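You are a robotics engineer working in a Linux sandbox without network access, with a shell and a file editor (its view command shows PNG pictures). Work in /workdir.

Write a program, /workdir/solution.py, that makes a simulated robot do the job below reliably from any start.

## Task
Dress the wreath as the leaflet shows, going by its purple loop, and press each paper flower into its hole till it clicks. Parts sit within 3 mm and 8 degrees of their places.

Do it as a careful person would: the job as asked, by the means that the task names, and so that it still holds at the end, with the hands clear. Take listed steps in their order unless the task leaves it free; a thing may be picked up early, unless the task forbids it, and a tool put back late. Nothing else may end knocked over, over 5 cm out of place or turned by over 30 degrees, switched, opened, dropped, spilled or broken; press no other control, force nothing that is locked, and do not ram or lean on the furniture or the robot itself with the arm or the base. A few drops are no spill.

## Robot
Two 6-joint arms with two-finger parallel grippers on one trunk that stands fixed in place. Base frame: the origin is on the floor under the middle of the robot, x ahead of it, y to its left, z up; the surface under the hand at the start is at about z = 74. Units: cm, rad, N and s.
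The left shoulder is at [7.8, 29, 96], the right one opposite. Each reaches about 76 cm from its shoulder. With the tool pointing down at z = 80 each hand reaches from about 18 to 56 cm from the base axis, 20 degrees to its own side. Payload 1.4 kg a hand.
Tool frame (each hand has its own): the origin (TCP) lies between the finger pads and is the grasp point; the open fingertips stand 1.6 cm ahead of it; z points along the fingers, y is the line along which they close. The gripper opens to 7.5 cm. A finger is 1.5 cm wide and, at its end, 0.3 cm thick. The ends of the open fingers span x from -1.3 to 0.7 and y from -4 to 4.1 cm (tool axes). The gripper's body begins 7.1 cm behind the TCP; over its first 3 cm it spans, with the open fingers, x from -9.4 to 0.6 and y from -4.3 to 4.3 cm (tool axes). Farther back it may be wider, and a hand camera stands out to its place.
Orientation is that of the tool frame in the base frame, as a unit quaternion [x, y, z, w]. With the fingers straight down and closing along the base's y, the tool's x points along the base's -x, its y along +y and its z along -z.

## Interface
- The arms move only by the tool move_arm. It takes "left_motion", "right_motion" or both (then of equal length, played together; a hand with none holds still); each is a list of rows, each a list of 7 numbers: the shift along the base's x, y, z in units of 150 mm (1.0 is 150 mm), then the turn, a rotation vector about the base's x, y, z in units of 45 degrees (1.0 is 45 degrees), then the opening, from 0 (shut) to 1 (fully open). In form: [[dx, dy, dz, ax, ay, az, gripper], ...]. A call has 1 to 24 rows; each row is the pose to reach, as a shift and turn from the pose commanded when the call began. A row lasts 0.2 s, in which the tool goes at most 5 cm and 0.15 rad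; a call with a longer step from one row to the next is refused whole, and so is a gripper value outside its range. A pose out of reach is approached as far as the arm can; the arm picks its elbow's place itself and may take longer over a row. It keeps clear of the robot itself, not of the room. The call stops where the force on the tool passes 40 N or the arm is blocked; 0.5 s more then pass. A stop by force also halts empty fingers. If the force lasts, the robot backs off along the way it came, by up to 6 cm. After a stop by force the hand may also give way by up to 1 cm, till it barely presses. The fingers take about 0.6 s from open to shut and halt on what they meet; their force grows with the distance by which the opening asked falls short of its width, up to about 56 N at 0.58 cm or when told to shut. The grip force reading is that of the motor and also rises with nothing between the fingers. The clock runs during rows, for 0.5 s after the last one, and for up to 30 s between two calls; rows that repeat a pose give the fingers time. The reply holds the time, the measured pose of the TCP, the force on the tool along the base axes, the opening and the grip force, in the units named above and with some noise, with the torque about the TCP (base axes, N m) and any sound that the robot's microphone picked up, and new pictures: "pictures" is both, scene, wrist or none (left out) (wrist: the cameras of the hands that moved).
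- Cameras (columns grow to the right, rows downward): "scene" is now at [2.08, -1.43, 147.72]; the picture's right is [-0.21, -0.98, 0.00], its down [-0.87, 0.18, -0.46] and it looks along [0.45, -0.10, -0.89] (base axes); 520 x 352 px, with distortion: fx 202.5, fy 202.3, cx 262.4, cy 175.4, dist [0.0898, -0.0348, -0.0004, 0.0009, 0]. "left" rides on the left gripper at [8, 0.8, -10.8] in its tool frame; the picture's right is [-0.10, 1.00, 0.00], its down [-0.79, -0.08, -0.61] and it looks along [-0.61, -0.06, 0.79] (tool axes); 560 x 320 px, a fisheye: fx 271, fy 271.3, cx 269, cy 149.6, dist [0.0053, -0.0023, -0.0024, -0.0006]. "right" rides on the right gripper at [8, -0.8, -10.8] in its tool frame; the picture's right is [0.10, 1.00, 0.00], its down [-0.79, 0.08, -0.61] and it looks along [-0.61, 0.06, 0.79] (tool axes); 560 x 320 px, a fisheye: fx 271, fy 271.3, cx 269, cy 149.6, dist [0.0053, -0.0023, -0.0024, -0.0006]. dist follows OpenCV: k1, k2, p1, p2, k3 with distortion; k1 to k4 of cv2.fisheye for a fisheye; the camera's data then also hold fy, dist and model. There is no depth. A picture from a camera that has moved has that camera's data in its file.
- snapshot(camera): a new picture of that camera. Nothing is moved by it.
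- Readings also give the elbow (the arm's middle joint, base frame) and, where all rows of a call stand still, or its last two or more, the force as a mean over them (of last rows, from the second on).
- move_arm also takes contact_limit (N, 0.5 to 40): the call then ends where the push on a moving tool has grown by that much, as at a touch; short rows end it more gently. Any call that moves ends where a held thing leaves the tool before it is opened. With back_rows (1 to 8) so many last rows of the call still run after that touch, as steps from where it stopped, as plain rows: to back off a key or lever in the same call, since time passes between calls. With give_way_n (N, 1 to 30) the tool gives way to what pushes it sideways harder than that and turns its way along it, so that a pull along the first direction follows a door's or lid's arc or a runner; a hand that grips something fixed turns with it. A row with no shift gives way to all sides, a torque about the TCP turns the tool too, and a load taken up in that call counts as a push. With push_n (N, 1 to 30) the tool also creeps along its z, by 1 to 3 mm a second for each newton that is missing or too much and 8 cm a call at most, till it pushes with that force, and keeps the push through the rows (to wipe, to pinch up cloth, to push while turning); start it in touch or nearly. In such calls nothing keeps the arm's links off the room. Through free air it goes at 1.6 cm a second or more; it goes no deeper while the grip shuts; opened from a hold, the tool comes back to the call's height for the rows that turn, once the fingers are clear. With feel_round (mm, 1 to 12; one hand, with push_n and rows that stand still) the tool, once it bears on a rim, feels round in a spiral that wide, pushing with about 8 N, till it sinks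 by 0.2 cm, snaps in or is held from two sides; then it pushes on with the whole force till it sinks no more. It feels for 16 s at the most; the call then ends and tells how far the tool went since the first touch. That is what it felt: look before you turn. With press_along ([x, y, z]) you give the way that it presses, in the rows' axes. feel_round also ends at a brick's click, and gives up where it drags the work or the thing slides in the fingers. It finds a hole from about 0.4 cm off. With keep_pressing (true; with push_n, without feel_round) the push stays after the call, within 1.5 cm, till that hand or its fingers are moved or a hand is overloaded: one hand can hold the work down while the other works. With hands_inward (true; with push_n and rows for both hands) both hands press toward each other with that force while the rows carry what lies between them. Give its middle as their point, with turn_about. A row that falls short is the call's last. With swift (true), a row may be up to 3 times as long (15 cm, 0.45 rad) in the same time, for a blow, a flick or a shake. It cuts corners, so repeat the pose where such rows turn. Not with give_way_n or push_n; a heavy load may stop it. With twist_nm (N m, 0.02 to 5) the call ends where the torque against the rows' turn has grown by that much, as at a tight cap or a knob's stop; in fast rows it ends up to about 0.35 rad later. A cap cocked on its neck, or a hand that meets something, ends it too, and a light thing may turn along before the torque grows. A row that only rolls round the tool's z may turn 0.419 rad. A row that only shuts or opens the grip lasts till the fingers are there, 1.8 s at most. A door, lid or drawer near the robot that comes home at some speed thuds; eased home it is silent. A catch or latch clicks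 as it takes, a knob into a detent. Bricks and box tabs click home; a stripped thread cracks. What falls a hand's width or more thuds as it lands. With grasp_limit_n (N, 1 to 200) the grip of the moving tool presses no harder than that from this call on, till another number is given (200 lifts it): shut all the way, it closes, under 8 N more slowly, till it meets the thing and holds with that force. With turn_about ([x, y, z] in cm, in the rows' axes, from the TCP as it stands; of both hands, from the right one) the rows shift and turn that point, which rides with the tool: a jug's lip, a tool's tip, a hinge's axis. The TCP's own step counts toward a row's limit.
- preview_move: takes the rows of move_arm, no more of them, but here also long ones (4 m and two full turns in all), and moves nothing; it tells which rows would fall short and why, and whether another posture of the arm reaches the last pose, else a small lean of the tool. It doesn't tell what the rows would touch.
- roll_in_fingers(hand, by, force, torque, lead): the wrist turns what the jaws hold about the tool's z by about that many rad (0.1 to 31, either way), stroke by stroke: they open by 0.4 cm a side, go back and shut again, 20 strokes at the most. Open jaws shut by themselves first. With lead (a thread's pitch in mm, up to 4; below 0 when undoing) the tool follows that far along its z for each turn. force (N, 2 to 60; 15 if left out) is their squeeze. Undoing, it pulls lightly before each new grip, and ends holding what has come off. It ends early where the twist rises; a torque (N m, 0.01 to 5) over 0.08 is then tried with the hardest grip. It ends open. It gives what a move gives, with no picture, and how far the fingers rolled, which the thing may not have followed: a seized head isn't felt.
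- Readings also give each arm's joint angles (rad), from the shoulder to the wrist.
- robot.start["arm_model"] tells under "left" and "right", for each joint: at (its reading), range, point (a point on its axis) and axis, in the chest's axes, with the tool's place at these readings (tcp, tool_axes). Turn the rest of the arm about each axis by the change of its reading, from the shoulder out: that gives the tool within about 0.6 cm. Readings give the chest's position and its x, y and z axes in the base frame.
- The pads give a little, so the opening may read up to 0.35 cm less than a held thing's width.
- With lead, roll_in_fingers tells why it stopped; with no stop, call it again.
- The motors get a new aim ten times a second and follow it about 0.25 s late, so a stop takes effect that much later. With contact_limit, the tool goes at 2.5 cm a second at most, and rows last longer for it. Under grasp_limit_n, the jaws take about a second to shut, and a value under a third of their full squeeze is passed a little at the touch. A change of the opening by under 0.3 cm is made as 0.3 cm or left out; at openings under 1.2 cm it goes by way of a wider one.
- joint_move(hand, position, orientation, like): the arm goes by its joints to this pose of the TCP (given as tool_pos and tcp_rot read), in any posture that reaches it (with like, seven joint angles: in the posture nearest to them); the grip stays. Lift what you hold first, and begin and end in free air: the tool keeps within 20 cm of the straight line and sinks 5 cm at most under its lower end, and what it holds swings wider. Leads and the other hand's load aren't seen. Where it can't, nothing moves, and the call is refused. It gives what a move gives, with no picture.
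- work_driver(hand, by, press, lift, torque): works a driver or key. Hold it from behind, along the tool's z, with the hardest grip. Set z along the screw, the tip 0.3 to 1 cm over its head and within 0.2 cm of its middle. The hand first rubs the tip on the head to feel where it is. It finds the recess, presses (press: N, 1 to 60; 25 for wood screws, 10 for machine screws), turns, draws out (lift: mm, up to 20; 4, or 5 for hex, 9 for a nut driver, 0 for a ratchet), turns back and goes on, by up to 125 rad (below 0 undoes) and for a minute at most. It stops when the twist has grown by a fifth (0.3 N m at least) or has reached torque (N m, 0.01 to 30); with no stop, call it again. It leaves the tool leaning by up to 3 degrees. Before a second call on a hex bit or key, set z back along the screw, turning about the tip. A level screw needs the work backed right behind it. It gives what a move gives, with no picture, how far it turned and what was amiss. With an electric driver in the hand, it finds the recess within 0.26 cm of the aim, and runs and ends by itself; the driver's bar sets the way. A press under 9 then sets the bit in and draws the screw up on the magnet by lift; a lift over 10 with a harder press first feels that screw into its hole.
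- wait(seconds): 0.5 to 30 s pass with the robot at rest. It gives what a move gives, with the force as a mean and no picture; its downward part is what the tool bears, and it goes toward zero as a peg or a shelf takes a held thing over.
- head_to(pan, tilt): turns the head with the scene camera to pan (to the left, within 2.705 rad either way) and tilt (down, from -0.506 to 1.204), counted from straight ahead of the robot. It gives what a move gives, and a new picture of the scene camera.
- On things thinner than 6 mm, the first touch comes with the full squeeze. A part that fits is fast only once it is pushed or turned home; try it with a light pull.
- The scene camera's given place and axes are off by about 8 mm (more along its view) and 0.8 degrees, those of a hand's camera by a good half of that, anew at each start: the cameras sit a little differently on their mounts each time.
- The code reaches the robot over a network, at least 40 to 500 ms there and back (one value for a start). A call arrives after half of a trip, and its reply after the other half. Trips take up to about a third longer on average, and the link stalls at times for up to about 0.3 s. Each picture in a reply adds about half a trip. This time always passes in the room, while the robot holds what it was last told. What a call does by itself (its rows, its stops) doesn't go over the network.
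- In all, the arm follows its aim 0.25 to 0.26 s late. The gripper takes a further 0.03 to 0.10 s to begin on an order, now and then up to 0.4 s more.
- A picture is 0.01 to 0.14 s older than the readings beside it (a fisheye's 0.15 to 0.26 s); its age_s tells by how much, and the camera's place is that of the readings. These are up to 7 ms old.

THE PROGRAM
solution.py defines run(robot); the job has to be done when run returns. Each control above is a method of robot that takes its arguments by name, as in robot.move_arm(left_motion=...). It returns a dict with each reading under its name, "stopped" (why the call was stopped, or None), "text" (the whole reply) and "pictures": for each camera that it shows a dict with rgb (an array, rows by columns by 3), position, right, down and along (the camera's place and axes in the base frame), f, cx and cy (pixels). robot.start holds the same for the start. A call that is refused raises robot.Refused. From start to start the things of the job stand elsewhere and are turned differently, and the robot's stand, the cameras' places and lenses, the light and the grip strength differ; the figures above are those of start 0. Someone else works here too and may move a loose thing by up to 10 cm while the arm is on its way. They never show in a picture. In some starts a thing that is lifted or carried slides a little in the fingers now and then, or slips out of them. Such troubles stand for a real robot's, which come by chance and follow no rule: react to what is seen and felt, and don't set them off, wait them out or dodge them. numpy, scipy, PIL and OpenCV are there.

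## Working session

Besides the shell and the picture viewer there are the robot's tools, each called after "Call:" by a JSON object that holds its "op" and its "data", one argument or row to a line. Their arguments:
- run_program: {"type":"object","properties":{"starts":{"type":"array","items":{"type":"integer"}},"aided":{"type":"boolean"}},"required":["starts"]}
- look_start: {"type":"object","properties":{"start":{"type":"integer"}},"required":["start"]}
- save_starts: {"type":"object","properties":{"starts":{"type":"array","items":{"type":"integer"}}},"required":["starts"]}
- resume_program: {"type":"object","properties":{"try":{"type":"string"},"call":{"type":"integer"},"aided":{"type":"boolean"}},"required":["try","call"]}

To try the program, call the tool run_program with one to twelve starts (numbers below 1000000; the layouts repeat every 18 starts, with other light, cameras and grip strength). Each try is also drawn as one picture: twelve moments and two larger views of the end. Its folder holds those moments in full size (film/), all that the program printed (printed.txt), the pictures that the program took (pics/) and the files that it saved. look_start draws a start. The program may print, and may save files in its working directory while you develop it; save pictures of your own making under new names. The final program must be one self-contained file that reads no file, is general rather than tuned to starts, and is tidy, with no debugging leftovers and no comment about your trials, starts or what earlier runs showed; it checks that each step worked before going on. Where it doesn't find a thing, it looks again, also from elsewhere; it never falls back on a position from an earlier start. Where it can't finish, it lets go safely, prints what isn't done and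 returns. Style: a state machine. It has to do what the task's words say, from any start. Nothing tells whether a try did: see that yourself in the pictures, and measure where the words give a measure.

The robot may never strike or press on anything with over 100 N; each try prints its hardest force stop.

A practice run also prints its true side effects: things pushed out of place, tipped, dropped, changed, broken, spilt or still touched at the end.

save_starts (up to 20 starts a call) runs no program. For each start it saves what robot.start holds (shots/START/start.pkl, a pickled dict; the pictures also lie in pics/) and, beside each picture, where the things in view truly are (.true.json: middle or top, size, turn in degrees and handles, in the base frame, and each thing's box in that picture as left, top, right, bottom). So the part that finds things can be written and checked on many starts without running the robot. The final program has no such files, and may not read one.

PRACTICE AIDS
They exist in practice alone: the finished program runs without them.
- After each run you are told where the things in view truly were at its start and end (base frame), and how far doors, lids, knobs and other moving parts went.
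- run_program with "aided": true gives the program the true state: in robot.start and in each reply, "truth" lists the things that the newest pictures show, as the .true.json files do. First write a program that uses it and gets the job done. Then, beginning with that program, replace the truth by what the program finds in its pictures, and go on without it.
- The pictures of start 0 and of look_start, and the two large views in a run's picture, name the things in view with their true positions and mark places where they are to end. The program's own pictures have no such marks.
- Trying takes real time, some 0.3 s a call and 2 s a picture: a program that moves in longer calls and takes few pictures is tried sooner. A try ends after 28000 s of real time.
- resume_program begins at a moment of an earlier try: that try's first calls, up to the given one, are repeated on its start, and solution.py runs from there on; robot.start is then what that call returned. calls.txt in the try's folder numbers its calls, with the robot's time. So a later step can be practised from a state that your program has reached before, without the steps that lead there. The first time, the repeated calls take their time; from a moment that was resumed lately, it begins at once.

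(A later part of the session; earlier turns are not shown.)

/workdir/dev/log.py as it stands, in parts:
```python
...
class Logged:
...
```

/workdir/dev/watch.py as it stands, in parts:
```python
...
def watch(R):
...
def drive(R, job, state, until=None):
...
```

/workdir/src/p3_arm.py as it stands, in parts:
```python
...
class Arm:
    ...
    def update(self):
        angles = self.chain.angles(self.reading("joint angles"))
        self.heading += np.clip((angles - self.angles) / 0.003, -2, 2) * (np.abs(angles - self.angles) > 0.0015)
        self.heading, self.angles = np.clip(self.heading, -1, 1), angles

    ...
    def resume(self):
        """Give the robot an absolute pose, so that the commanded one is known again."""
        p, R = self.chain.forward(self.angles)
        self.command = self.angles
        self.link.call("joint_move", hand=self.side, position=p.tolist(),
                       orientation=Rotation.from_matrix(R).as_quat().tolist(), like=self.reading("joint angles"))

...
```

Call:
{"op": "resume_program", "data": {
  "try": "036_start3789",
  "call": 343,
  "aided": true
}}

```text
start 3789: the program ran to its end; ended at 792 s after 10 calls; force stops 0; side effects: none; picture: runs/037_start3789/film.png
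truly, at the start (base frame, cm): leafy wreath ring middle [48.5, -12.9, 75.2], turned -90.0 degrees; peony head middle [30.1, 19.5, 76.5], turned -180.0 degrees; rose head middle [32.3, -33.8, 75.2], turned 73.0 degrees; chrysanthemum head middle [45.8, -54.1, 76.2], turned -163.0 degrees; hydrangea head middle [71.9, 18.0, 76.6], turned -129.0 degrees; rose head middle [29.7, -42.7, 75.2], turned -125.0 degrees; rose head middle [53.3, 5.6, 75.2], turned -106.0 degrees; peony head middle [53.6, -54.1, 76.5], turned 173.0 degrees; chrysanthemum head middle [42.6, 9.0, 76.2], turned -95.0 degrees; rose head middle [64.0, 11.4, 75.2], turned 58.0 degrees; hydrangea head middle [54.9, -37.9, 77.4], turned 120.0 degrees; rose head middle [48.8, -33.5, 75.2], turned 16.0 degrees; chrysanthemum head middle [49.1, 19.9, 77.0], turned -91.0 degrees; peony head middle [36.1, -53.7, 76.5], turned -46.0 degrees; rose head middle [34.4, 31.5, 75.2], turned -1.0 degrees; chrysanthemum head middle [63.7, 30.2, 76.2], turned -97.0 degrees
truly, at the end (base frame, cm): leafy wreath ring middle [48.6, -12.8, 75.2], turned -91.0 degrees; peony head middle [30.1, 19.5, 76.5], turned -180.0 degrees; rose head middle [37.7, -17.2, 76.8], turned 171.0 degrees; chrysanthemum head middle [37.8, -8.4, 76.7], turned -23.0 degrees; hydrangea head middle [71.9, 18.0, 76.6], turned -129.0 degrees; rose head middle [29.7, -42.7, 75.2], turned -125.0 degrees; rose head middle [53.3, 5.6, 75.2], turned -106.0 degrees; peony head middle [53.6, -54.1, 76.5], turned 173.0 degrees; chrysanthemum head middle [40.3, -20.9, 76.7], turned -150.0 degrees; rose head middle [64.0, 11.4, 75.2], turned 58.0 degrees; hydrangea head middle [54.9, -37.9, 77.4], turned 120.0 degrees; rose head middle [48.8,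 -33.5, 75.2], turned 16.0 degrees; chrysanthemum head middle [48.8, -2.2, 76.7], turned -163.0 degrees; peony head middle [36.8, -12.8, 77.0], turned 164.0 degrees; rose head middle [34.4, 31.5, 75.2], turned -1.0 degrees; chrysanthemum head middle [63.7, 30.2, 76.2], turned -97.0 degrees
Not done: holes [1, 2, 3, 4, 5, 10, 11, 13, 14, 15], counted clockwise from the loop.
```

```bash
cd /workdir && ls && sed -n 1,40p src/p1_geometry.py && cat runs/037_start3789/notes.txt | tail -40
```

```text
__pycache__
dev
old
pics
runs
shots
solution.py
src
start0
v
"""Dress a wreath with paper flowers as its leaflet shows.

The head's camera finds the wreath, its loop, the leaflet's pattern and the loose flowers, and each arm is calibrated
on the wreath's eyelets. For each flower the state machine in Job then goes

    survey -> inspect -> plan -> take -> carry -> approach -> thread -> press -> survey

with side ways for a flower that cannot be seen (sweep) or lies in a tight place (drag), a grip that does not suit the
hole (lay_down), a wreath that has been moved (find_wreath) and a flower that does not click in the grip (push_home).
Only a click counts as done.

Lengths are in cm and angles in rad, in the base frame unless another is named.
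"""

import copy
import functools
import itertools
import re
from collections import namedtuple
from dataclasses import dataclass

import numpy as np
import cv2
from scipy.optimize import least_squares
from scipy.spatial.transform import Rotation

SIDES = ("left", "right")
UP = np.array([0.0, 0.0, 1.0])
RANDOM = np.random.default_rng(0)

# Sizes of the work, in cm.
TABLE_Z = 74.0
PLATE_BOTTOM, PLATE_TOP = 79.4, 87.3
RING_TOP = TABLE_Z + 1.9
RING_RADIUS = 10.8
HOLES = 15
EYELET_WIDTH = 1.3
PEG = 1.4
BOARD_TOP = TABLE_Z + 2.2
BOARD_HALF = np.array([13.5, 6.0])
0: PRESS clock 771.2 left yellow [49.  20.4 77.3] t0 az-180 tries 1.5 hole 11 cpu 0
1:    threaded True [ 0.13 -0.02 -1.32] tilt 3 waist [-0.08 -0.01  1.03] slant 31 skew -6 tip [1.31 0.3  3.32] true z -1.3 ] t1
2:    !! move_arm  ['heard: snap']
3:    pressed 21.0 lever [-8.2  1.3 -0.2] o 3.75 true z -1.4 ] t0
4: RELEASE clock 777.1 left yellow [49.  20.4 77.3] t0 az-180 tries 1.5 hole 11 cpu 0
7: SURVEY clock 783.9 left yellow [49.  20.4 77.3] t0 az-180 tries 1.5 hole 11 cpu 0
10:    seated 5 missing 0 ring [ 47.71 -12.96   0.01] boards [ 51.77 -41.26  -0.07  45.25  16.    -0.  ]
10: END seated 5 clock 790.9
```

```bash
cd /workdir && cat src/p9_job.py
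```

```text
# ---------------------------------------------------------------- the job

class Job:
    """A state machine. Each state is a method that returns the next one, or None at the end."""

    HEAD_POSES = ((0, 1.05), (0, 0.8), (0.3, 0.95), (-0.3, 0.95))
    PARKED = np.array([1.25, -0.1, 1.5, 1.5, 0, 0])
    GENTLE_FORCE, GRIP_FORCE = 4, 20
    MOST_TRIES = 16
    MOST_SWEEPS = 8

    def __init__(self, robot):
        self.link, self.world = Link(robot), World()
        self.arms = list(self.link.arms.values())
        self.scene_shift = np.zeros(3)
        self.sweeps = self.setbacks = 0
        self.flower = self.hold = None
        self.glimpses = []
        self.order = self.outlook = self.grasp = self.hole = self.heading = self.mouth = None

    # Steps that the states share.

    def travel(self, arm, goal, rest=2):
        arm.go(goal, plan_route(self.world, arm, goal, self.hold if arm is self.arm else None), rest)
        arm.resume()
        return np.abs(arm.angles - goal).max() < 0.1

    def park(self, arm):
        goal = self.PARKED * [arm.sense, 1, 1, 1, 1, 1]
        for _ in range(3):
            if np.abs(arm.angles - goal).max() < 0.1 or self.travel(arm, goal, rest=0):
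                return
            self.rise(arm, 6)

    def rise(self, arm, by):
        """Straight up, or else up and toward the middle of the arm's range."""
        p, _ = arm.pose()
        out = (p - arm.chain.base) * [1, 1, 0]
        aside = unit(out) * np.sign(40 - norm(out))
        return any(arm.line(p + by * (UP + share * aside), step=1.5, rest=2) for share in (0, 0.5))

    def scene(self):
        view = View(self.link.call("snapshot", camera="scene")["pictures"]["scene"])
        view.position += self.scene_shift
        return view

    def look_at(self, target, distance, other_ray=None):
        self.arm.grip = 1.0
        self.travel(self.arm, plan_view(self.world, self.arm, target, distance, other_ray))
        return self.arm.look()

    def update_ring(self, view):
        ring = find_ring(view, self.world.ring)
        if ring is not None:
            if abs(wrap(ring[2] - self.world.ring[2])) < 0.12:
                ring[2] = self.world.ring[2]  # the hands' cameras know it better
            self.world.ring = ring

    def calibrate(self, arm):
        """Find the arm's errors from looks at the ring. Gives the ring's pose, or None."""
        views = []
        for angles in plan_calibration(self.world, arm):
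            self.travel(arm, angles, rest=4)
            views.append(arm.look())
        self.park(arm)
        sights = [(view, *found) for view in views if (found := number_eyelets(view, self.world.ring[2]))]
        if len(sights) < 5:
            return None
        ring, misfit = fit_arm(arm, sights, find_fingertips(views))
        return ring if misfit < 1.8 else None

    def holds(self):
        """Whether the fingers have a bloom between them."""
        return self.arm.opening > self.hold.kind.width - 1.5

    def over(self, point):
        """The tool's pose that holds the flower upright with its tip at a point."""
        R = holding(self.hold, self.heading)
        return point - R @ self.hold.tip, R

    def let_go(self):
        self.hold = None
        self.arm.set_grip(self.arm.opening + 1.1, rest=2)
        self.rise(self.arm, 7)
        return self.survey

    # The states.

    def prepare(self):
        """Find the wreath, read the leaflet and calibrate the arms."""
        world = self.world
        for arm in self.arms:
            arm.resume()
            self.park(arm)
        for pan, tilt in self.HEAD_POSES:
            view = View(self.link.call("head_to", pan=pan, tilt=tilt)["pictures"]["scene"])
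            world.ring = find_ring(view)
            world.pattern = None if world.ring is None else read_leaflet(view, world.ring)
            if world.pattern:
                break
        else:
            print("Could not find the wreath and read the leaflet.")
            return None
        self.link.call("head_to", pan=self.HEAD_POSES[0][0], tilt=self.HEAD_POSES[0][1])
        world.note_furnishings(self.scene())
        shifts = []
        for arm in self.arms:
            for _ in range(3):
                ring = self.calibrate(arm)
                self.update_ring(self.scene())
                if ring is not None:
                    shifts.append(ring[:2] - world.ring[:2])
                    world.ring[2] = ring[2]
                    break
            else:
                print(f"Could not calibrate the {arm.side} arm.")
                return None
        shifts = [shift for shift in shifts if norm(shift) < 3.5]
        self.scene_shift[:2] = np.mean(shifts, 0) if shifts else 0
        view = self.scene()
        self.update_ring(view)
        world.note_furnishings(view)
        self.order = plan_order(world, self.arms)
        return self.survey

    def survey(self):
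        """With the arms out of the way, see where everything is and choose the next flower."""
        world = self.world
        self.hold, self.glimpses = None, []
        for arm in self.arms:
            self.park(arm)
        view = self.scene()
        self.update_ring(view)
        world.boards = find_boards(view, world.table > 0, world.boards)
        world.note_blooms(view)
        free = [k for k in self.order if k not in world.seated]
        choices = [(k, flower, arm) for k in free for flower in world.flowers for arm in self.arms
                   if flower.colour == world.pattern[k] and flower.tries < self.MOST_TRIES]
        if world.missing() and self.sweeps < (1 if choices and choices[0][0] == free[0] else 3 if choices else self.MOST_SWEEPS):
            return self.sweep
        if not choices:
            return None

        def delay(choice):
            k, flower, arm = choice
            to_flower, to_hole = norm((np.array([flower.waist, world.holes[k]]) - arm.chain.base)[:, :2])
            return (50 * free.index(k) + 2 * flower.tries ** 2 - 15 * (flower is self.flower)
                    + max(to_flower, 45) + 0.1 * to_flower + 0.5 * max(to_hole, 40))

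        self.hole, self.flower, self.arm = min(choices, key=delay)
        return self.inspect if self.flower.axis is None else self.plan

    def sweep(self):
        """Look for the flowers that the head cannot see, beginning at the table's front edge."""
        world = self.world
        self.sweeps += 1
        for x, y in ((20, 8), (20, 34), (world.ring[0], 0), (world.ring[0], 30), (world.ring[0] + 16, 25)):
            for self.arm in self.arms:
                if world.missing():
                    world.note_blooms(self.look_at(np.array([x, world.ring[1] + self.arm.sense * y, RING_TOP]), 25))
                    self.park(self.arm)
        return self.survey

    def inspect(self):
        """Find the flower's pose from two close looks."""
        world, flower = self.world, self.flower
        flower.tries += 0.25
        self.glimpses = []
        for _ in range(2):
            view = self.look_at(flower.waist, 17, self.glimpses[0].ray if self.glimpses else None)
            if not self.glimpses:
                world.note_blooms(view)
                world.note_boards(view)
            self.glimpses.append(Glimpse(view, flower.colour, flower.waist, doubt=0.2))
            if not self.glimpses[-1].good:
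                break
        if self.locate():
            return self.plan
        world.decoys.append(flower.waist)
        world.flowers = [other for other in world.flowers if other is not flower]
        return self.survey

    def glimpse(self, view):
        """What a view adds to the glimpses: nothing where the robot's body is in the way."""
        flower = self.flower
        return [] if hiding(body_distance, flower, view.position) > 1 else [Glimpse(view, flower.colour, flower.waist)]

    def locate(self):
        """Fit the flower to the glimpses, true to the last one. False if they show no such flower."""
        flower = self.flower
        if not all(glimpse.good for glimpse in self.glimpses):
            return False
        waist, axis, slip, likeness = fit_flower(self.glimpses, flower.waist, functools.partial(self.world.oddness, flower.kind))
        if (likeness < 0.7 or norm(slip) > 1.2 or not TABLE_Z < waist[2] < TABLE_Z + 9
                or any(norm(self.world.in_hole(k).waist - waist) < 2.5 for k in self.world.seated)):
            return False
        flower.waist, flower.axis = waist + slip, axis
        self.world.settle(flower, self.glimpses[-1].ray)
        return True

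    def plan(self):
        """Choose the arm and the grasp."""
        world, flower = self.world, self.flower
        self.outlook = {arm: insertion_costs(world, arm, self.hole) for arm in self.arms}
        grasps = {arm: plan_grasp(world, arm, flower, self.outlook) for arm in self.arms}
        arm = min(grasps, key=lambda arm: grasps[arm].cost - 2.5 * (arm is self.arm and bool(self.glimpses)))
        self.grasp = grasps[arm]
        if self.grasp.cost > HOPELESS + 4 * flower.tries:
            flower.tries += 1
            self.flower = None
            return self.survey
        if arm is self.arm and self.glimpses:
            return self.take
        self.park(self.arm)
        self.arm = arm
        return self.inspect if flower.tries < self.MOST_TRIES else self.survey

    def take(self):
        """Look once more from just above the flower, grip it and lift it."""
        world, arm, flower, grasp = self.world, self.arm, self.flower, self.grasp
        arm.grip = min(1.0, grasp.opening / arm.FULL_OPENING)
        arrived = self.travel(arm, arm.solve(grasp.p + grasp.way, grasp.R))
        view, before = arm.look(), flower.waist
        self.glimpses += self.glimpse(view)
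        if arrived and self.locate() and norm(flower.waist - before) < 2:
            world.note_boards(view)
            self.grasp = grasp = plan_grasp(world, arm, flower, self.outlook, near=grasp)
            arm.grip = min(1.0, grasp.opening / arm.FULL_OPENING)
            lengthwise = abs(flower.axis @ grasp.R[:, 1]) > 0.7
            if self.descend() and (lengthwise or self.grip()):
                world.flowers.remove(flower)
                self.setbacks = 0
                if lengthwise:
                    return self.drag
                self.withdraw()
                return self.carry
        arm.failures.append(arm.solve(grasp.p, grasp.R))
        self.hold = flower.axis = None
        flower.tries += 1
        self.withdraw()
        return self.survey

    def descend(self):
        """Bring the open fingers round the flower. Where a look shows them off it, come in anew."""
        arm, flower, grasp = self.arm, self.flower, self.grasp
        aim, wanted = grasp.p, (flower.waist - grasp.p) @ grasp.R
        weights = [1, 2, 1] if flower.axis[2] > 0.95 else 1
        for tolerance in (0.4, 0.5, 0.75):
            if not (arm.line(aim + grasp.way, grasp.R) and arm.line(aim, grasp.R, step=0.7, rest=2)):
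                return False
            p, R = arm.pose()
            self.glimpses[3:] = self.glimpse(arm.look())
            if p[2] > aim[2] + 0.9 or not self.locate():
                return False
            miss = flower.waist - R @ wanted - p
            if norm(miss @ R * weights) < tolerance:
                return True
            aim = aim + 0.9 * miss
            if norm(aim - grasp.p) > 2:
                return False
        return False

    def grip(self):
        """Shut the fingers, gently at first. Draw a flower out of its hole, and see that its board stays behind."""
        arm, flower = self.arm, self.flower
        p, R = arm.pose()
        self.hold = Flower(flower.colour, (flower.waist - p) @ R * [1, 0, 1], flower.axis @ R, flower.tries)
        arm.set_grip(0, rest=0, grasp_limit_n=self.GENTLE_FORCE)
        arm.set_grip(0, rest=2, grasp_limit_n=self.GRIP_FORCE)
        gripped = self.holds()
        if gripped and self.world.planted(flower):
            p, R = arm.pose()
            arm.line(p + 3 * UP, step=0.4, rest=2)
            if self.world.level(flower.waist) == BOARD_TOP and not shows_hole(arm.look(), flower.waist):
                arm.line(p + 0.3 * UP, R, step=0.4, rest=2)
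                gripped = False
        if not gripped:
            arm.set_grip(self.grasp.opening)
        return gripped

    def withdraw(self):
        """Leave a flower's place the way the hand came, if it is down there."""
        p, way = self.arm.pose()[0], self.grasp.way
        share = 1 - (p - self.grasp.p)[2] / way[2]
        if share > 0.3 and not self.arm.line(p + share * way + UP, step=1.5, rest=2):
            self.rise(self.arm, 7)

    def drag(self):
        """Slide a flower out of a tight place. A grip along it is too unsure to lift it."""
        world, arm, flower = self.world, self.arm, self.flower
        arm.set_grip(flower.kind.height - PEG, rest=0, grasp_limit_n=self.GENTLE_FORCE)  # shutting farther would flick it away
        start, _ = arm.pose()
        arm.line(*plan_drag(world, arm), step=0.5, rest=2)
        self.flower = Flower(flower.colour, flower.waist + arm.pose()[0] - start, tries=flower.tries + 1)
        world.flowers.append(self.flower)
        return self.let_go()

    def carry(self):
        """See how the flower sits in the fingers, and decide where it goes."""
        if not self.holds():
            return self.let_go()
        self.hold = see_hold(self.arm.look(), self.hold)
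        cost, self.heading = plan_insertion(self.world, self.arm, self.hold, self.hole)
        if cost < detour_cost(self.outlook, self.hold.kind, slant_of(self.hold.axis)) + 1.5 and self.setbacks < 3:
            return self.approach
        return self.lay_down

    def approach(self):
        """Bring the flower over its hole, and check that neither it nor the wreath has moved."""
        arm, before = self.arm, self.hold
        goal = arm.solve(*self.over(self.world.holes[self.hole] + HOVER * UP))
        if not self.travel(arm, goal):
            arm.failures.append(goal)
            self.setbacks += 1
            return self.carry
        view = arm.look()
        if not self.holds():
            return self.let_go()
        self.hold = see_hold(view, before)
        if self.world.stray_leaves(self.scene()) > 0.05:
            return self.find_wreath
        if self.hold.axis @ before.axis < np.cos(0.15) or norm(self.hold.waist - before.waist) > 1:
            self.setbacks += 0.5
            return self.carry
        return self.thread

    def find_wreath(self):
        """The wreath has been moved: stand aside, and let the head find it."""
        arm, world = self.arm, self.world
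        self.setbacks += 1
        aside = lifted(world.ring[:2] + [-4, 34 * arm.sense], TABLE_Z + 13)
        self.travel(arm, arm.solve(aside, stance(bearing(aside - arm.chain.base), 0.3)), rest=0)
        self.update_ring(self.scene())
        return self.carry

    def thread(self):
        """Set the peg into its hole. Where it meets the ring beside the hole, that tells the ring's true level."""
        world, arm, planned = self.world, self.arm, self.hold
        self.link.clicked, self.mouth, doubts = False, world.holes[self.hole], 0
        level = first_level = None
        for _ in range(7):
            swing = arm.jacobian(self.hold.tip)[:, 1]
            if doubts > 2 or not arm.line(*self.over(self.mouth + 1.1 * swing / swing[2]), step=1.3, rest=2):
                break
            view, before = arm.look(), self.hold
            if not self.holds():
                return self.let_go()
            seen = see_peg(view, before)
            self.hold = seen or see_bloom(view, before)
            expected = view.on_level(view.project(self.mouth), RING_TOP)
            hole, clarity = locate_eyelet(view, expected, self.tip(), arm.pose()[1] @ self.hold.axis, 1.8)
            if clarity < 0.44 or self.hold.axis @ planned.axis < np.cos(0.3) or norm(hole - world.holes[self.hole]) > 2.5:
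                break
            if level is None:
                world.note_hole(self.hole, hole)
                level = first_level = ring_level(view) - 0.1
            self.mouth = view.on_level(view.project(hole), level)
            if seen is None or seen.axis @ before.axis < np.cos(0.08):
                doubts += 1
                continue
            self.stroke(self.mouth - 0.1 * UP)
            ahead, aside, hidden = see_contact(arm.look(), seen, self.mouth)
            ray = unit(self.mouth - view.position)
            farther = (ahead + (self.mouth - self.tip())[:2] @ unit(ray[:2])) / norm(ray[:2])
            for depth in (0.6, 1.2):
                if not hidden and -1.1 < ahead < 0.35 and abs(aside) < 0.35:
                    self.sink(depth)
                    ahead, aside, hidden = see_contact(arm.look(), seen, self.mouth)
            if self.link.clicked:
                return self.press
            if hidden or (self.tip()[2] < first_level - 0.62 and -1.2 < ahead < 0 and abs(aside) < 0.4):
                self.sink(self.tip()[2] + PEG - level)
                return self.press
            self.dip_to(level + 1.0)
            level -= np.clip(farther, -0.6, 0.6) * ray[2]
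        arm.failures.append(arm.solve(*self.over(self.mouth - PEG * UP)))
        return self.reconsider()

    def reconsider(self):
        self.setbacks += 1
        self.hold.tries += 0.25
        self.rise(self.arm, HOVER)
        return self.carry

    def tip(self):
        p, R = self.arm.pose()
        return p + R @ self.hold.tip

    def dip_to(self, z, beyond=0.0, rest=0):
        self.arm.dip((z - self.tip()[2]) / self.arm.jacobian(self.hold.tip)[2, 1] + beyond, rest)

    def sink(self, by):
        self.arm.line(self.arm.pose()[0] - by * UP, step=0.4, rest=2)

    def stroke(self, aim):
        """Aim with the wrist, then come down by the shoulder alone, so that the other joints keep their aim."""
        arm = self.arm
        for _ in range(2):
            change = np.linalg.solve(arm.jacobian(self.hold.tip)[:, [1, 3, 4]], aim - self.tip())
            arm.land(np.r_[0, 0, 0, change[1:], 0], 0.0025)
        self.dip_to(aim[2], beyond=0.02, rest=3)

    def threaded(self):
        """Whether the held flower stands upright with its peg well inside the hole."""
        self.hold = see_bloom(self.arm.look(), self.hold)
        off = self.tip() - self.mouth
        return self.holds() and norm(off[:2]) < 0.8 and off[2] < -0.3 and (self.arm.pose()[1] @ self.hold.axis)[2] > np.cos(0.25)

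    def press_with(self, point, forces):
        """Press with a point of the tool, harder each time, till the flower clicks. Ease off so as not to tug at it."""
        for force in forces:
            if not self.link.clicked:
                self.arm.press(point, [0.6 * force, 0.85 * force] + [force] * 4 + [0.5 * force, 6])
        self.arm.press(point, [4.5, 3, 1.5], rest=1)

    def press(self):
        """Press the flower home in the grip."""
        if not (self.link.clicked or self.threaded()):
            return self.reconsider()
        self.press_with(self.hold.tip, PRESS_FORCES[:1])
        return self.release if self.link.clicked or self.threaded() else self.reconsider()

    def release(self):
        """Let the threaded flower stand by itself. If it is not fast yet, press on its top with the fingertips."""
        world, arm, hold = self.world, self.arm, self.hold
        top, (p, R) = self.tip() + hold.kind.height * UP, arm.pose()
        self.hold = None
        arm.set_grip(arm.opening + 1.1, rest=3)
        if arm.line(lifted(p[:2], top[2] + 3.5), R, rest=1) and not self.link.clicked:
            arm.set_grip(0.8)
            above = top + 1.5 * UP - R @ PRESSING_POINT
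            if arm.line(above, R, step=0.4, rest=1) and arm.line(above - 2 * UP, R, step=0.3, rest=1):
                self.press_with(PRESSING_POINT, PRESS_FORCES)
        self.rise(arm, 5)
        if self.link.clicked:
            world.seated.add(self.hole)
        else:
            self.flower = world.in_hole(self.hole)
            self.flower.tries = hold.tries + 1
            world.flowers.append(self.flower)
        return self.survey

    def lay_down(self):
        """Lay the flower where an arm can take it in a better grip."""
        world, arm, hold = self.world, self.arm, self.hold
        for _ in range(3):
            p, R = plan_lay_down(world, arm, hold, self.outlook)
            if self.travel(arm, arm.solve(p + 6.5 * UP, R), rest=1) and (not self.holds() or arm.line(p, R, step=0.8, rest=2)):
                break
            arm.failures.append(arm.solve(p, R))
        if self.holds():
            self.flower = Flower(hold.colour, p + R @ hold.waist, R @ hold.axis, hold.tries + 0.25)
            world.settle(self.flower, -UP)
            world.flowers.append(self.flower)
        return self.let_go()

    def finish(self):
        """Leave the hands empty and clear, and say what is not done."""
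        if self.hold:
            self.lay_down()
        for arm in self.arms:
            self.park(arm)
        left = [k + 1 for k in range(HOLES) if k not in self.world.seated]
        print(f"Not done: holes {left}, counted clockwise from the loop." if left else "Every flower has clicked into its hole.")


def run(robot):
    job = Job(robot)
    state = job.prepare
    for _ in range(600):
        state = state()
        if state is None:
            break
    job.finish()
```

```bash
cd /workdir && python3 - <<'E'
p='/workdir/src/p1_geometry.py'
s=open(p).read()
old=s[s.index('    survey -> inspect'):s.index('Only a click counts')]
new='''    survey -> inspect -> plan -> take -> carry -> approach -> thread -> press -> release -> survey

with side ways for a flower that cannot be seen (sweep) or lies in a tight place (drag), a grip that does not suit the
hole (lay_down) and a wreath that has been moved (find_wreath).
'''
s=s.replace(old,new)
open(p,'w').write(s)
E
sed -n 1,14p src/p1_geometry.py; python3 v/unused.py; awk 'length>140' src/p*.py; cat src/p3_arm.py
```

```text
"""Dress a wreath with paper flowers as its leaflet shows.

The head's camera finds the wreath, its loop, the leaflet's pattern and the loose flowers, and each arm is calibrated
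on the wreath's eyelets. For each flower the state machine in Job then goes

    survey -> inspect -> plan -> take -> carry -> approach -> thread -> press -> release -> survey

with side ways for a flower that cannot be seen (sweep) or lies in a tight place (drag), a grip that does not suit the
hole (lay_down) and a wreath that has been moved (find_wreath).
Only a click counts as done.

Lengths are in cm and angles in rad, in the base frame unless another is named.
"""

unused ['__init__', '_']
1950 lines; longest 140 7


# ---------------------------------------------------------------- arms

class Arm:
    """One arm: calibrated kinematics, and motions that allow for the joints' friction."""

    SAG = np.radians([0, 0.04, 0.25, 0.4, 0, 0])  # per N m
    PLAY = np.radians([0.12, 0.03, 0, 0, 0.1, 0.09])
    # Spread of what calibration finds: joint zeros, camera shift, camera turn, elbow sag, shift of the whole arm.
    SPREAD = np.r_[0.01, 0.007, 0.012, 0.05, 0.04, 0.04, [0.5] * 3, [0.01] * 3, 0.0012, [2.0] * 3]
    STIFFNESS = np.array([80, 80, 80, 10, 10, 10.0])  # N m per rad
    FULL_OPENING = 7.5

    def __init__(self, link, side):
        self.link, self.side = link, side
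        self.chain = Chain(link.state, side)
        self.sense = 1 if side == "left" else -1
        self.errors = np.zeros(len(self.SPREAD))
        self.heading = np.zeros(6)  # the way in which each joint last moved
        self.landing = np.array([0, 0, 0, 0.017, 0.013, 0])  # how far short of their command the wrist joints stop
        self.failures = []  # angles at which something went wrong
        self.angles = self.command = self.chain.angles(self.reading("joint angles"))
        self.grip = min(1.0, self.opening / self.FULL_OPENING)
        p, R = self.chain.forward(self.angles)
        view = View(link.state["pictures"][side])
        self.mount = R.T @ (view.position - p), Rotation.from_matrix(R.T @ view.axes).as_matrix()

    def reading(self, name):
        return self.link.state[f"{self.side}_{name}"]

    @property
    def opening(self):
        return self.reading("opening")

    def update(self):
        angles = self.chain.angles(self.reading("joint angles"))
        self.heading += np.clip((angles - self.angles) / 0.003, -2, 2) * (np.abs(angles - self.angles) > 0.0015)
        self.heading, self.angles = np.clip(self.heading, -1, 1), angles

    # True poses from read angles, and back.

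    def _deviation(self, a, heading, errors):
        sag = self.SAG + np.array([0, 0, errors[12], 0, 0, 0])
        return errors[:6] + sag * (self.chain.load(a) - [0, 8, 5, 0, 0, 0]) - self.PLAY * heading

    def pose(self, a=None, heading=0.0, errors=None):
        if a is None:
            a, heading = self.angles, self.heading
        errors = self.errors if errors is None else errors
        p, R = self.chain.forward(a + self._deviation(a, heading, errors))
        return p + errors[13:], R

    def solve(self, p, R):
        a = self.chain.inverse(p - self.errors[13:], R)
        return a - self._deviation(a, 0.0, self.errors)

    def camera_mount(self, errors=None):
        errors = self.errors if errors is None else errors
        return self.mount[0] + errors[6:9], turn(errors[9:12]) @ self.mount[1]

    def camera(self, a, heading=0.0, errors=None):
        p, R = self.pose(a, heading, errors)
        place, axes = self.camera_mount(errors)
        return p + R @ place, R @ axes

    # Motions.

    def _lead(self, a, way):
        """How far the command has to be ahead of joints that move this way."""
        load = self.chain.load(a)[1]
        friction = np.array([0.006, 0.005 + 0.0022 * abs(load), 0.017, 0.015, 0.014, 0.012])
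        return friction * way - [0, 0.0007 * load - 0.003, 0.004, 0, 0, 0]

    def send(self, commands, rest=0, **options):
        """Play commanded joint angles as rows. False where the robot cut the motion short."""
        rows = [self.command]
        for a in commands:
            a = np.clip(a, self.chain.limits[:, 0] + 0.01, self.chain.limits[:, 1] - 0.01)
            p, R = self.chain.forward(np.linspace(rows[-1], a, 9))
            size = max(norm(np.diff(p, axis=0)).max() / 4.6,
                       Rotation.from_matrix(R[1:] @ R[:-1].transpose(0, 2, 1)).magnitude().max() / 0.14)
            rows.extend(np.linspace(rows[-1], a, max(1, int(np.ceil(8 * size))) + 1)[1:])
        rows = np.array(rows[1:] + rows[-1:] * rest)
        for part in np.array_split(rows, -(-len(rows) // 24)):
            p0, R0 = self.chain.forward(self.command)
            p, R = self.chain.forward(part)
            motion = np.c_[(p - p0) / 15, Rotation.from_matrix(R @ R0.T).as_rotvec() / (np.pi / 4),
                           np.full(len(p), self.grip)]
            reply = self.link.call("move_arm", **{f"{self.side}_motion": motion.tolist()}, **options)
            self.command = part[-1]
            if reply["stopped"] or "out of reach" in reply["text"]:
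                if "robot's body" in reply["text"]:
                    self.back_off()
                self.resume()
                return False
        return True

    def back_off(self):
        """Step away from the robot's own body, where it may refuse every other way."""
        rows = [[ahead, 0, ahead / 3, 0, 0, 0, self.grip] for ahead in (0.06, 0.12, 0.18)]
        self.link.call("move_arm", **{f"{self.side}_motion": rows})

    def resume(self):
        """Give the robot an absolute pose, so that the commanded one is known again."""
        p, R = self.chain.forward(self.angles)
        self.command = self.angles
        self.link.call("joint_move", hand=self.side, position=p.tolist(),
                       orientation=Rotation.from_matrix(R).as_quat().tolist(), like=self.reading("joint angles"))

    def follow(self, path, rest=0, **options):
        """Lead the joints through these angles, one row each."""
        path = np.vstack([self.angles, path])
        way, commands = np.zeros(6), []
        for i in range(1, len(path)):
            ahead = path[min(i + 2, len(path) - 1)] - path[max(0, min(i - 1, len(path) - 4))]
            way = np.where(np.abs(ahead) > 0.001, np.sign(ahead), way)
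            if i == 1:
                commands.append(path[0] + self._lead(path[0], way))
            commands.append(path[i] + self._lead(path[i], way))
        return self.send(commands, rest, **options)

    def go(self, a, via=(), rest=0):
        """Through joint space, at full speed but for the last bit."""
        last = a - (via[-1] if len(via) else self.angles)
        return self.follow([*via, a - last * min(0.3, 0.03 / max(np.abs(last).max(), 1e-6)), a], rest)

    def line(self, p, R=None, step=1.0, rest=0, **options):
        """Move the tool along a straight line, by this much a row."""
        p0, R0 = self.pose(self.angles)
        R = R0 if R is None else R
        swing = Rotation.from_matrix(R @ R0.T).as_rotvec()
        t = np.linspace(0, 1, 2 + int(max(norm(p - p0), 20 * norm(swing)) / step))[1:, None]
        path = self.solve(p0 + t * (p - p0), turn(t * swing) @ R0)
        return self.chain.room(path).min() > -0.05 and self.follow(path, rest, **options)

    def jacobian(self, point, a=None):
        """How a point of the tool moves with each joint, in cm per rad."""
        a = self.angles if a is None else a
        p, R = self.pose(a[..., None, :] + 1e-4 * np.eye(7, 6))
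        moved = p + R @ point
        return np.swapaxes(moved[..., :6, :] - moved[..., 6:, :], -1, -2) / 1e-4

    def land(self, change, tolerance, tries=7):
        """Turn the two wrist joints exactly. They stick, so each try backs off and comes in anew."""
        goal = self.angles + change - self.PLAY * (self.heading - 1)
        bias = self.landing
        for _ in range(tries):
            off = np.abs(goal - self.angles) > tolerance
            off[[0, 1, 2, 5]] = False
            if not off.any():
                break
            rest = self.angles + self._lead(self.angles, 0)
            aim = np.where(off, goal + bias, rest)
            self.send([aim - 0.05 * off, aim - 0.05 * off, aim - 0.02 * off, aim - 0.008 * off, aim], rest=1)
            bias += 0.4 * off * np.clip(goal - self.angles, -0.008, 0.008)
        return goal - self.angles

    def dip(self, angle, rest=0):
        """Turn the shoulder alone."""
        way = np.sign(angle) * np.eye(6)[1]
        return self.send(self.angles + self._lead(self.angles, way) + np.outer(np.linspace(0, abs(angle), 5), way), rest)

    def pressing(self, a, point, force):
        """The command at which a point of the tool, which cannot move, pushes down with this force."""
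        return a - force * self.jacobian(point, a)[..., 2, :] / 100 / self.STIFFNESS

    def press(self, point, forces, rest=0):
        return self.send([self.pressing(self.angles, point, force) for force in forces], rest)

    def set_grip(self, opening, rest=3, **options):
        self.grip = float(np.clip(opening / self.FULL_OPENING, 0, 1))
        return self.send([self.command], rest, **options)

    def look(self):
        return View(self.link.call("snapshot", camera=self.side)["pictures"][self.side], self)


class Link:
    """The robot's controls, with its latest readings and what it has heard."""

    def __init__(self, robot):
        self.robot, self.state = robot, robot.start
        self.clicked = False  # whether a flower has clicked in, and has not popped out since
        self.arms = {side: Arm(self, side) for side in SIDES}

    def call(self, control, **arguments):
        try:
            reply = getattr(self.robot, control)(**arguments)
        except self.robot.Refused as refusal:
            return {"stopped": "refused", "text": str(refusal)}
        for sound in re.findall(r"snap|click|pop", " ".join(re.findall(r"heard:.*", reply["text"]))):
            self.clicked = sound != "pop"
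        if "clock" in reply:
            self.state = reply
            for arm in self.arms.values():
                arm.update()
        return reply
```

```bash
cd /workdir && cat dev/mk.sh && cat dev/e18.py && cat dev/e11.py && ls runs/036_start3789 && sed -n 335,356p runs/036_start3789/calls.txt | cut -c1-200
```

```text
#!/bin/bash
cd /workdir; cat src/p*.py dev/log.py dev/exp.py dev/watch.py "$@" > solution.py; python3 -m py_compile solution.py
def run(robot):
    R = Logged(robot); watch(R); job, state = resume(R, '036_start3789', 343); job.link.clicked = False; n = []
    @hook(Arm, 'press')
    def _(old, s, point, forces, **k):
        if forces[0] == 4.5 and not n and OLD: forces = [0]; n.append(1)
        return old(s, point, forces, **k)
    drive(R, job, state, lambda j, n: n == 'survey')
OLD = True
def run(robot):
    R = Logged(robot); watch(R); job = Job(R)
    drive(R, job, job.prepare, lambda j, n: n == 'survey' and j.link.state['clock'] > 2800)
calls.txt
film
film.png
frozen.pkl
log.pkl
notes.txt
pics
printed.txt
solution.py
views.pkl
335 758.2 s move_arm
336 758.6 s snapshot
337 761.2 s move_arm
338 763.4 s move_arm
339 765.9 s move_arm
340 766.3 s snapshot
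341 768.6 s move_arm
342 769.0 s snapshot
343 771.2 s move_arm
344 771.7 s snapshot
345 775.0 s move_arm
346 775.5 s snapshot
347 777.1 s move_arm
348 778.9 s move_arm
349 781.5 s move_arm
350 787.2 s move_arm
351 788.4 s joint_move
352 788.8 s snapshot
353 794.0 s move_arm
354 797.5 s move_arm
355 798.7 s joint_move
356 799.1 s snapshot
```

```bash
cd /workdir && grep -n -B8 -A8 'pop' runs/036_start3789/notes.txt | cut -c1-220 | head -60; cat dev/exp.py | head -120
```

```text
184-336:    peg [-0.   0.6 -1.   0. ] 0.73 waist [-0.03 -0.09  1.09] slant 30 skew -6 tip [1.32 0.19 3.41] tilt 2 ] t1
185-336:    eyelet [-0.16  0.56  0.  ] 0.9
186-340:    contact out spot [-0.45  0.07] believed [ 0.13 -0.05 -0.39] level -0.26 true z -0.3 ] t1
187-342:    contact IN spot [-0.98  0.02] believed [ 0.12 -0.09 -0.89] level -0.26 true z -0.7 ] t1
188-343: PRESS clock 771.2 left yellow [49.  20.4 77.3] t0 az-180 tries 1.5 hole 11 cpu 114
189-344:    threaded True [ 0.14 -0.02 -1.32] tilt 3 waist [-0.06 -0.01  1.03] slant 31 skew -7 tip [1.32 0.3  3.32] true z -1.3 ] t1
190-345:    !! move_arm  ['heard: snap']
191-346:    pressed 21.0 lever [-8.3  1.3 -0.2] o 3.75 true z -1.4 ] t0
192:347:    !! move_arm  ['heard: pop']
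193-349: SURVEY clock 781.5 left yellow [49.  20.4 77.3] t0 az-180 tries 1.5 hole 11 cpu 115
194-352:    seated 5 missing 0 ring [ 47.57 -13.01   0.01] boards [ 51.76 -41.27  -0.06  45.25  16.    -0.  ]
195-352: INSPECT clock 788.4 left yellow [63.2 30.2 76.8] ? tries 0 hole 0 cpu 116
196-359:    fit t 3 [63.94 30.85 76.31] slip [-0.09  0.17 -0.02] like 0.92
197-359:    locate True 2 yellow [63.7 31.  76.5] t0 az180 tries 0.25 centre [63.7 31.  76. ] truth chrys [63.7, 30.2, 76.2] t0
198-359: PLAN clock 807.9 left yellow [63.7 31.  76.5] t0 az180 tries 0.25 hole 0 cpu 120
199-359:    grasp left cost 8.06 head/lean/side [-35, 53, 1] [ 7.48 -0.01  0.64  0.53] slant 53 skew 1 gap 1.23 48
200-359:    grasp right cost 65.46 head/lean/side [30, 60, 20] [7.48 0.   0.75 0.48] slant 60 skew 20 gap -1.37 48
def true_ring(W):
    a = np.radians(W['yaw'] + 90); return np.array([W['centre'][0] - .9 * np.cos(a), W['centre'][1] - .9 * np.sin(a), a])
def calibrate_truth(link, R, side):
    arm = link.arms[side]
    W = [t for t in R.start['truth'] if 'leafy' in t['name']][0]; ring = true_ring(W)
    c = np.r_[ring[:2], RING_TOP]; rng = np.random.default_rng(0); n = 3000
    Rt = stance(bearing(c - arm.chain.base) + rng.uniform(-1.5, 1.5, n), rng.uniform(-.4, .7, n)) @ rot(2, rng.uniform(-.7, .7, n))
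    look = unit(arm.mount[1] @ [0, -.25, 1]); p = c - apply(Rt, arm.mount[0] + look * rng.uniform(22, 36, n)[:, None])
    a = arm.solve(p, Rt); cam = p + Rt @ arm.mount[0]
    ok = (arm.chain.room(a) > .15) & (p[:, 2] > 87) & (cam[:, 2] > 88) & (p[:, 0] < ring[0] + 8) & ((Rt @ look)[:, 2] < -.6) & (cam[:, 0] > 18)
    a = a[ok]; ch = [a[np.argmin(norm(a - a.mean(0)))]]
    for _ in range(6): ch.append(a[np.argmax(norm((a[:, None] - np.array(ch)) * [2, 2, 2, 1, 1, .7]).min(1))])
    ch.sort(key=lambda a: a[5]); sights = []; views = []
    for a in ch:
        hop(arm, a, rest=4); v = arm.look(); views.append(v); m = number_eyelets(v, ring[2])
        if m: sights.append((v, *m))
    got, q = fit_arm(arm, sights, find_fingertips(views))
    ring = true_ring(near(R, c, 'leafy'))
    arm.errors[13:15] += ring[:2] - got[:2]
    R.note('calib', side, len(sights), 'q', float(q), 'ring off', (got - ring) * [1, 1, 57.3], np.degrees(arm.errors[:6]), arm.errors[6:9], arm.errors[13:])
    R.note('ERRORS', side, arm.errors.tolist())
    return ring
def hop(arm, a, rest=0):
    for lift in (0, .15, .3, .45):
        mid = (arm.angles + a) / 2 - [0, lift, lift / 2, -1.5 * lift, 0, 0]
        p, M = arm.chain.forward(np.vstack([np.linspace(arm.angles, mid, 9), np.linspace(mid, a, 9)]))
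        z = np.minimum(p[:, 2], (p + M @ arm.mount[0])[:, 2])
        if z.min() > min(85, z[0] - .3, z[-1] - .3): break
    if lift: arm.go(mid)
    return arm.go(a, rest=rest)
def park(link, side):
    arm = link.arms[side]; hop(arm, np.array([1.25 * arm.sense, -.1, 1.5, 1.5, 0, 0]))
def state(link, R, side, tag=''):
    arm = link.arms[side]; p, M = arm.pose(); r = link.state
    R.note(tag, 'p', p, 'lean', float(np.degrees(np.arccos(-M[2, 2]))), 'lag', ((arm.angles - arm.command) * 1000).round().astype(int), 'F', r[side + '_wrist_force'], 'o', r[side + '_opening'], r[side + '_gripper_force'], r['stopped'] or '', extra(r) or '')
def near(R, p, name='head'):
    T = [t for t in R.truth if name in t['name']]
    if not T: return None
    return min(T, key=lambda t: norm(np.array(t['centre']) - p))
def tell(R, p):
    t = near(R, p); W = near(R, p, 'leafy')
    if t: R.note('   truth', t['name'][:5], t['centre'], 'tilt', t['tilt'], 'foot', t['foot_top_z'][0], 'wreath', W and W['centre'][:2], W and W['yaw'])
    return t
def restore(R, run, call):
    "link as it was after that call of an earlier try"
    L = pickle.load(open(f'/workdir/runs/{run}/log.pkl', 'rb')); now = R.start; R.start = L[0][2]; link = Link(R); R.start = now
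    cmd = {s: link.arms[s].chain.forward(link.arms[s].angles) for s in SIDES}
    for name, k, r in L[1:call + 1]:
        if 'clock' in r:
            link.state = r
            for a in link.arms.values(): a.update()
        if name == 'joint_move': cmd[k['hand']] = np.array(k['position']), Rotation.from_quat(k['orientation']).as_matrix()
        for s in SIDES:
            if s + '_motion' in k:
                m = np.array(k[s + '_motion'][-1]); cmd[s] = cmd[s][0] + 15 * m[:3], turn(m[3:6] * np.pi / 4) @ cmd[s][1]; link.arms[s].grip = m[6]
    for s in SIDES: link.arms[s].command = link.arms[s].chain.inverse(*cmd[s])
    for l in open(f'/workdir/runs/{run}/notes.txt'):
        if 'ERRORS' in l: link.arms[l.split()[2]].errors = np.array(eval(l[l.index('['):]))
    R.note('restored', list(now.keys())[-6:], link.state['clock'], now.get('clock'))
    return link
```

```bash
cd /workdir && grep -n -A32 'def resume' dev/watch.py dev/exp.py dev/log.py | cut -c1-220; grep -n -A25 'def drive' dev/watch.py dev/exp.py| cut -c1-220
```

```text
dev/watch.py:137:def resume(R, run, call):
dev/watch.py-138-    i, name, data = [f for f in pickle.load(open(f'/workdir/runs/{run}/frozen.pkl', 'rb')) if f[0] == call][0]
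dev/watch.py-139-    job = thaw(data, R); return job, getattr(job, name)
dev/watch.py:114:def drive(R, job, state, until=None):
dev/watch.py-115-    R.frozen = []; t0 = time.process_time()
dev/watch.py-116-    try:
dev/watch.py-117-        for _ in range(600):
dev/watch.py-118-            name = state.__name__; R.frozen.append((len(R.log) - 1, name, freeze(job)))
dev/watch.py-119-            R.note(name.upper(), 'clock', job.link.state['clock'], job.arm.side, fl(job.flower) if job.flower else '', 'hole', job.hole, 'cpu', round(time.process_time() - t0))
dev/watch.py-120-            state = state(); w = job.world
dev/watch.py-121-            if name == 'prepare': R.note('   pattern', w.pattern == "yellow pink white red blue yellow white pink yellow red pink yellow white blue red".split(), 'ring', w.ring, 'shift', job.scene_shift,
dev/watch.py-122-            if name == 'survey':
dev/watch.py-123-                R.note('   seated', len(w.seated), 'missing', w.missing(), 'ring', w.ring, 'boards', np.array(w.boards).ravel())
dev/watch.py-124-                T = [t for t in R.truth if 'head' in t['name']]; W = near(R, np.zeros(3), 'leafy')
dev/watch.py-125-                if W:
dev/watch.py-126-                    H = hole_places(true_ring(W))
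dev/watch.py-127-                    for f in w.flowers:
dev/watch.py-128-                        if norm((np.array(near(R, f.waist)['centre']) - f.waist)[:2]) > 3: R.note('   ghost', fl(f))
dev/watch.py-129-                    for k in w.seated:
dev/watch.py-130-                        t = near(R, H[k])
dev/watch.py-131-                        if norm((np.array(t['centre']) - H[k])[:2]) > .35 or t['tilt'] > 6 or abs(t['centre'][2] - t['size'][2] / 2 - RING_TOP + PEG) > .2: R.note('   BAD SEAT', k, H[k], t)
dev/watch.py-132-            if state is None or (until and until(job, name)): break
dev/watch.py-133-        job.finish()
dev/watch.py-134-    except Exception: R.note(traceback.format_exc()); print(traceback.format_exc())
dev/watch.py-135-    finally:
dev/watch.py-136-        R.note('END seated', len(job.world.seated), 'clock', job.link.state['clock']); R.save(); pickle.dump([(i, n, *[x.__dict__ if isinstance(x, Flower) else x for x in a]) for i, n, *a in R.views], op
dev/watch.py-137-def resume(R, run, call):
dev/watch.py-138-    i, name, data = [f for f in pickle.load(open(f'/workdir/runs/{run}/frozen.pkl', 'rb')) if f[0] == call][0]
dev/watch.py-139-    job = thaw(data, R); return job, getattr(job, name)
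```

```bash
cd /workdir && cat > dev/e19.py <<'E'
def run(robot):
    R = Logged(robot); watch(R); job, state = resume(R, '036_start3789', 343); job.link.clicked = False
    job.link.state = R.start
    for a in job.arms: a.update()
    job.arm.grip = job.arm.opening / 7.5
    job.arm.resume()
    drive(R, job, job.release, lambda j, n: n == 'survey')
E
dev/mk.sh dev/e19.py && echo ok
```

```text
ok
```

Call:
{"op": "resume_program", "data": {
  "try": "036_start3789",
  "call": 347,
  "aided": true
}}

```text
start 3789: the program ran to its end; ended at 808 s after 14 calls; force stops 0; side effects: none; picture: runs/038_start3789/film.png
truly, at the start (base frame, cm): leafy wreath ring middle [48.5, -12.9, 75.2], turned -90.0 degrees; peony head middle [30.1, 19.5, 76.5], turned -180.0 degrees; rose head middle [32.3, -33.8, 75.2], turned 73.0 degrees; chrysanthemum head middle [45.8, -54.1, 76.2], turned -163.0 degrees; hydrangea head middle [71.9, 18.0, 76.6], turned -129.0 degrees; rose head middle [29.7, -42.7, 75.2], turned -125.0 degrees; rose head middle [53.3, 5.6, 75.2], turned -106.0 degrees; peony head middle [53.6, -54.1, 76.5], turned 173.0 degrees; chrysanthemum head middle [42.6, 9.0, 76.2], turned -95.0 degrees; rose head middle [64.0, 11.4, 75.2], turned 58.0 degrees; hydrangea head middle [54.9, -37.9, 77.4], turned 120.0 degrees; rose head middle [48.8, -33.5, 75.2], turned 16.0 degrees; chrysanthemum head middle [49.1, 19.9, 77.0], turned -91.0 degrees; peony head middle [36.1, -53.7, 76.5], turned -46.0 degrees; rose head middle [34.4, 31.5, 75.2], turned -1.0 degrees; chrysanthemum head middle [63.7, 30.2, 76.2], turned -97.0 degrees
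truly, at the end (base frame, cm): leafy wreath ring middle [48.6, -12.9, 75.2], turned -90.0 degrees; peony head middle [30.1, 19.5, 76.5], turned -180.0 degrees; rose head middle [37.7, -17.3, 76.8], turned 171.0 degrees; chrysanthemum head middle [37.7, -8.5, 76.7], turned -23.0 degrees; hydrangea head middle [71.9, 18.0, 76.6], turned -129.0 degrees; rose head middle [29.7, -42.7, 75.2], turned -125.0 degrees; rose head middle [53.3, 5.6, 75.2], turned -106.0 degrees; peony head middle [53.6, -54.1, 76.5], turned 173.0 degrees; chrysanthemum head middle [40.3, -21.0, 76.7], turned -150.0 degrees; rose head middle [64.0, 11.4, 75.2], turned 58.0 degrees; hydrangea head middle [54.9, -37.9, 77.4], turned 120.0 degrees; rose head middle [48.8, -33.5, 75.2], turned 16.0 degrees; chrysanthemum head middle [48.8, -2.3, 76.7], turned -163.0 degrees; peony head middle [36.8, -12.9, 77.0], turned 164.0 degrees; rose head middle [34.4, 31.5, 75.2], turned -1.0 degrees; chrysanthemum head middle [63.7, 30.2, 76.2], turned -97.0 degrees
Not done: holes [1, 2, 3, 4, 5, 10, 11, 13, 14, 15], counted clockwise from the loop.
```

```bash
cd /workdir && cat runs/038_start3789/notes.txt | cut -c1-200; cat runs/038_start3789/calls.txt | tail -16
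```

```text
1: RELEASE clock 778.3 left yellow [49.  20.4 77.3] t0 az-180 tries 1.5 hole 11 cpu 0
7:    !! move_arm  ['heard: snap']
8:    pressed 21.0 lever [-8.   1.4 -0.3] o 0.92 true z -1.4 ] t1
10:    pressed 4.5 lever [-8.1  1.5 -0.3] o 0.92 true z -1.4 ] t0
11: SURVEY clock 799.8 left yellow [49.  20.4 77.3] t0 az-180 tries 1.5 hole 11 cpu 0
14:    seated 5 missing 0 ring [ 47.52 -12.99   0.01] boards [ 51.76 -41.26  -0.06  45.25  16.     0.  ]
14: END seated 5 clock 806.8
346 775.5 s snapshot
347 777.1 s move_arm
348 778.3 s joint_move
349 780.3 s move_arm
350 782.6 s move_arm
351 786.7 s move_arm
352 788.5 s move_arm
353 791.5 s move_arm
354 794.4 s move_arm
355 794.9 s snapshot
356 796.8 s move_arm
357 797.2 s snapshot
358 799.8 s move_arm
359 805.6 s move_arm
360 806.8 s joint_move
361 807.2 s snapshot
```

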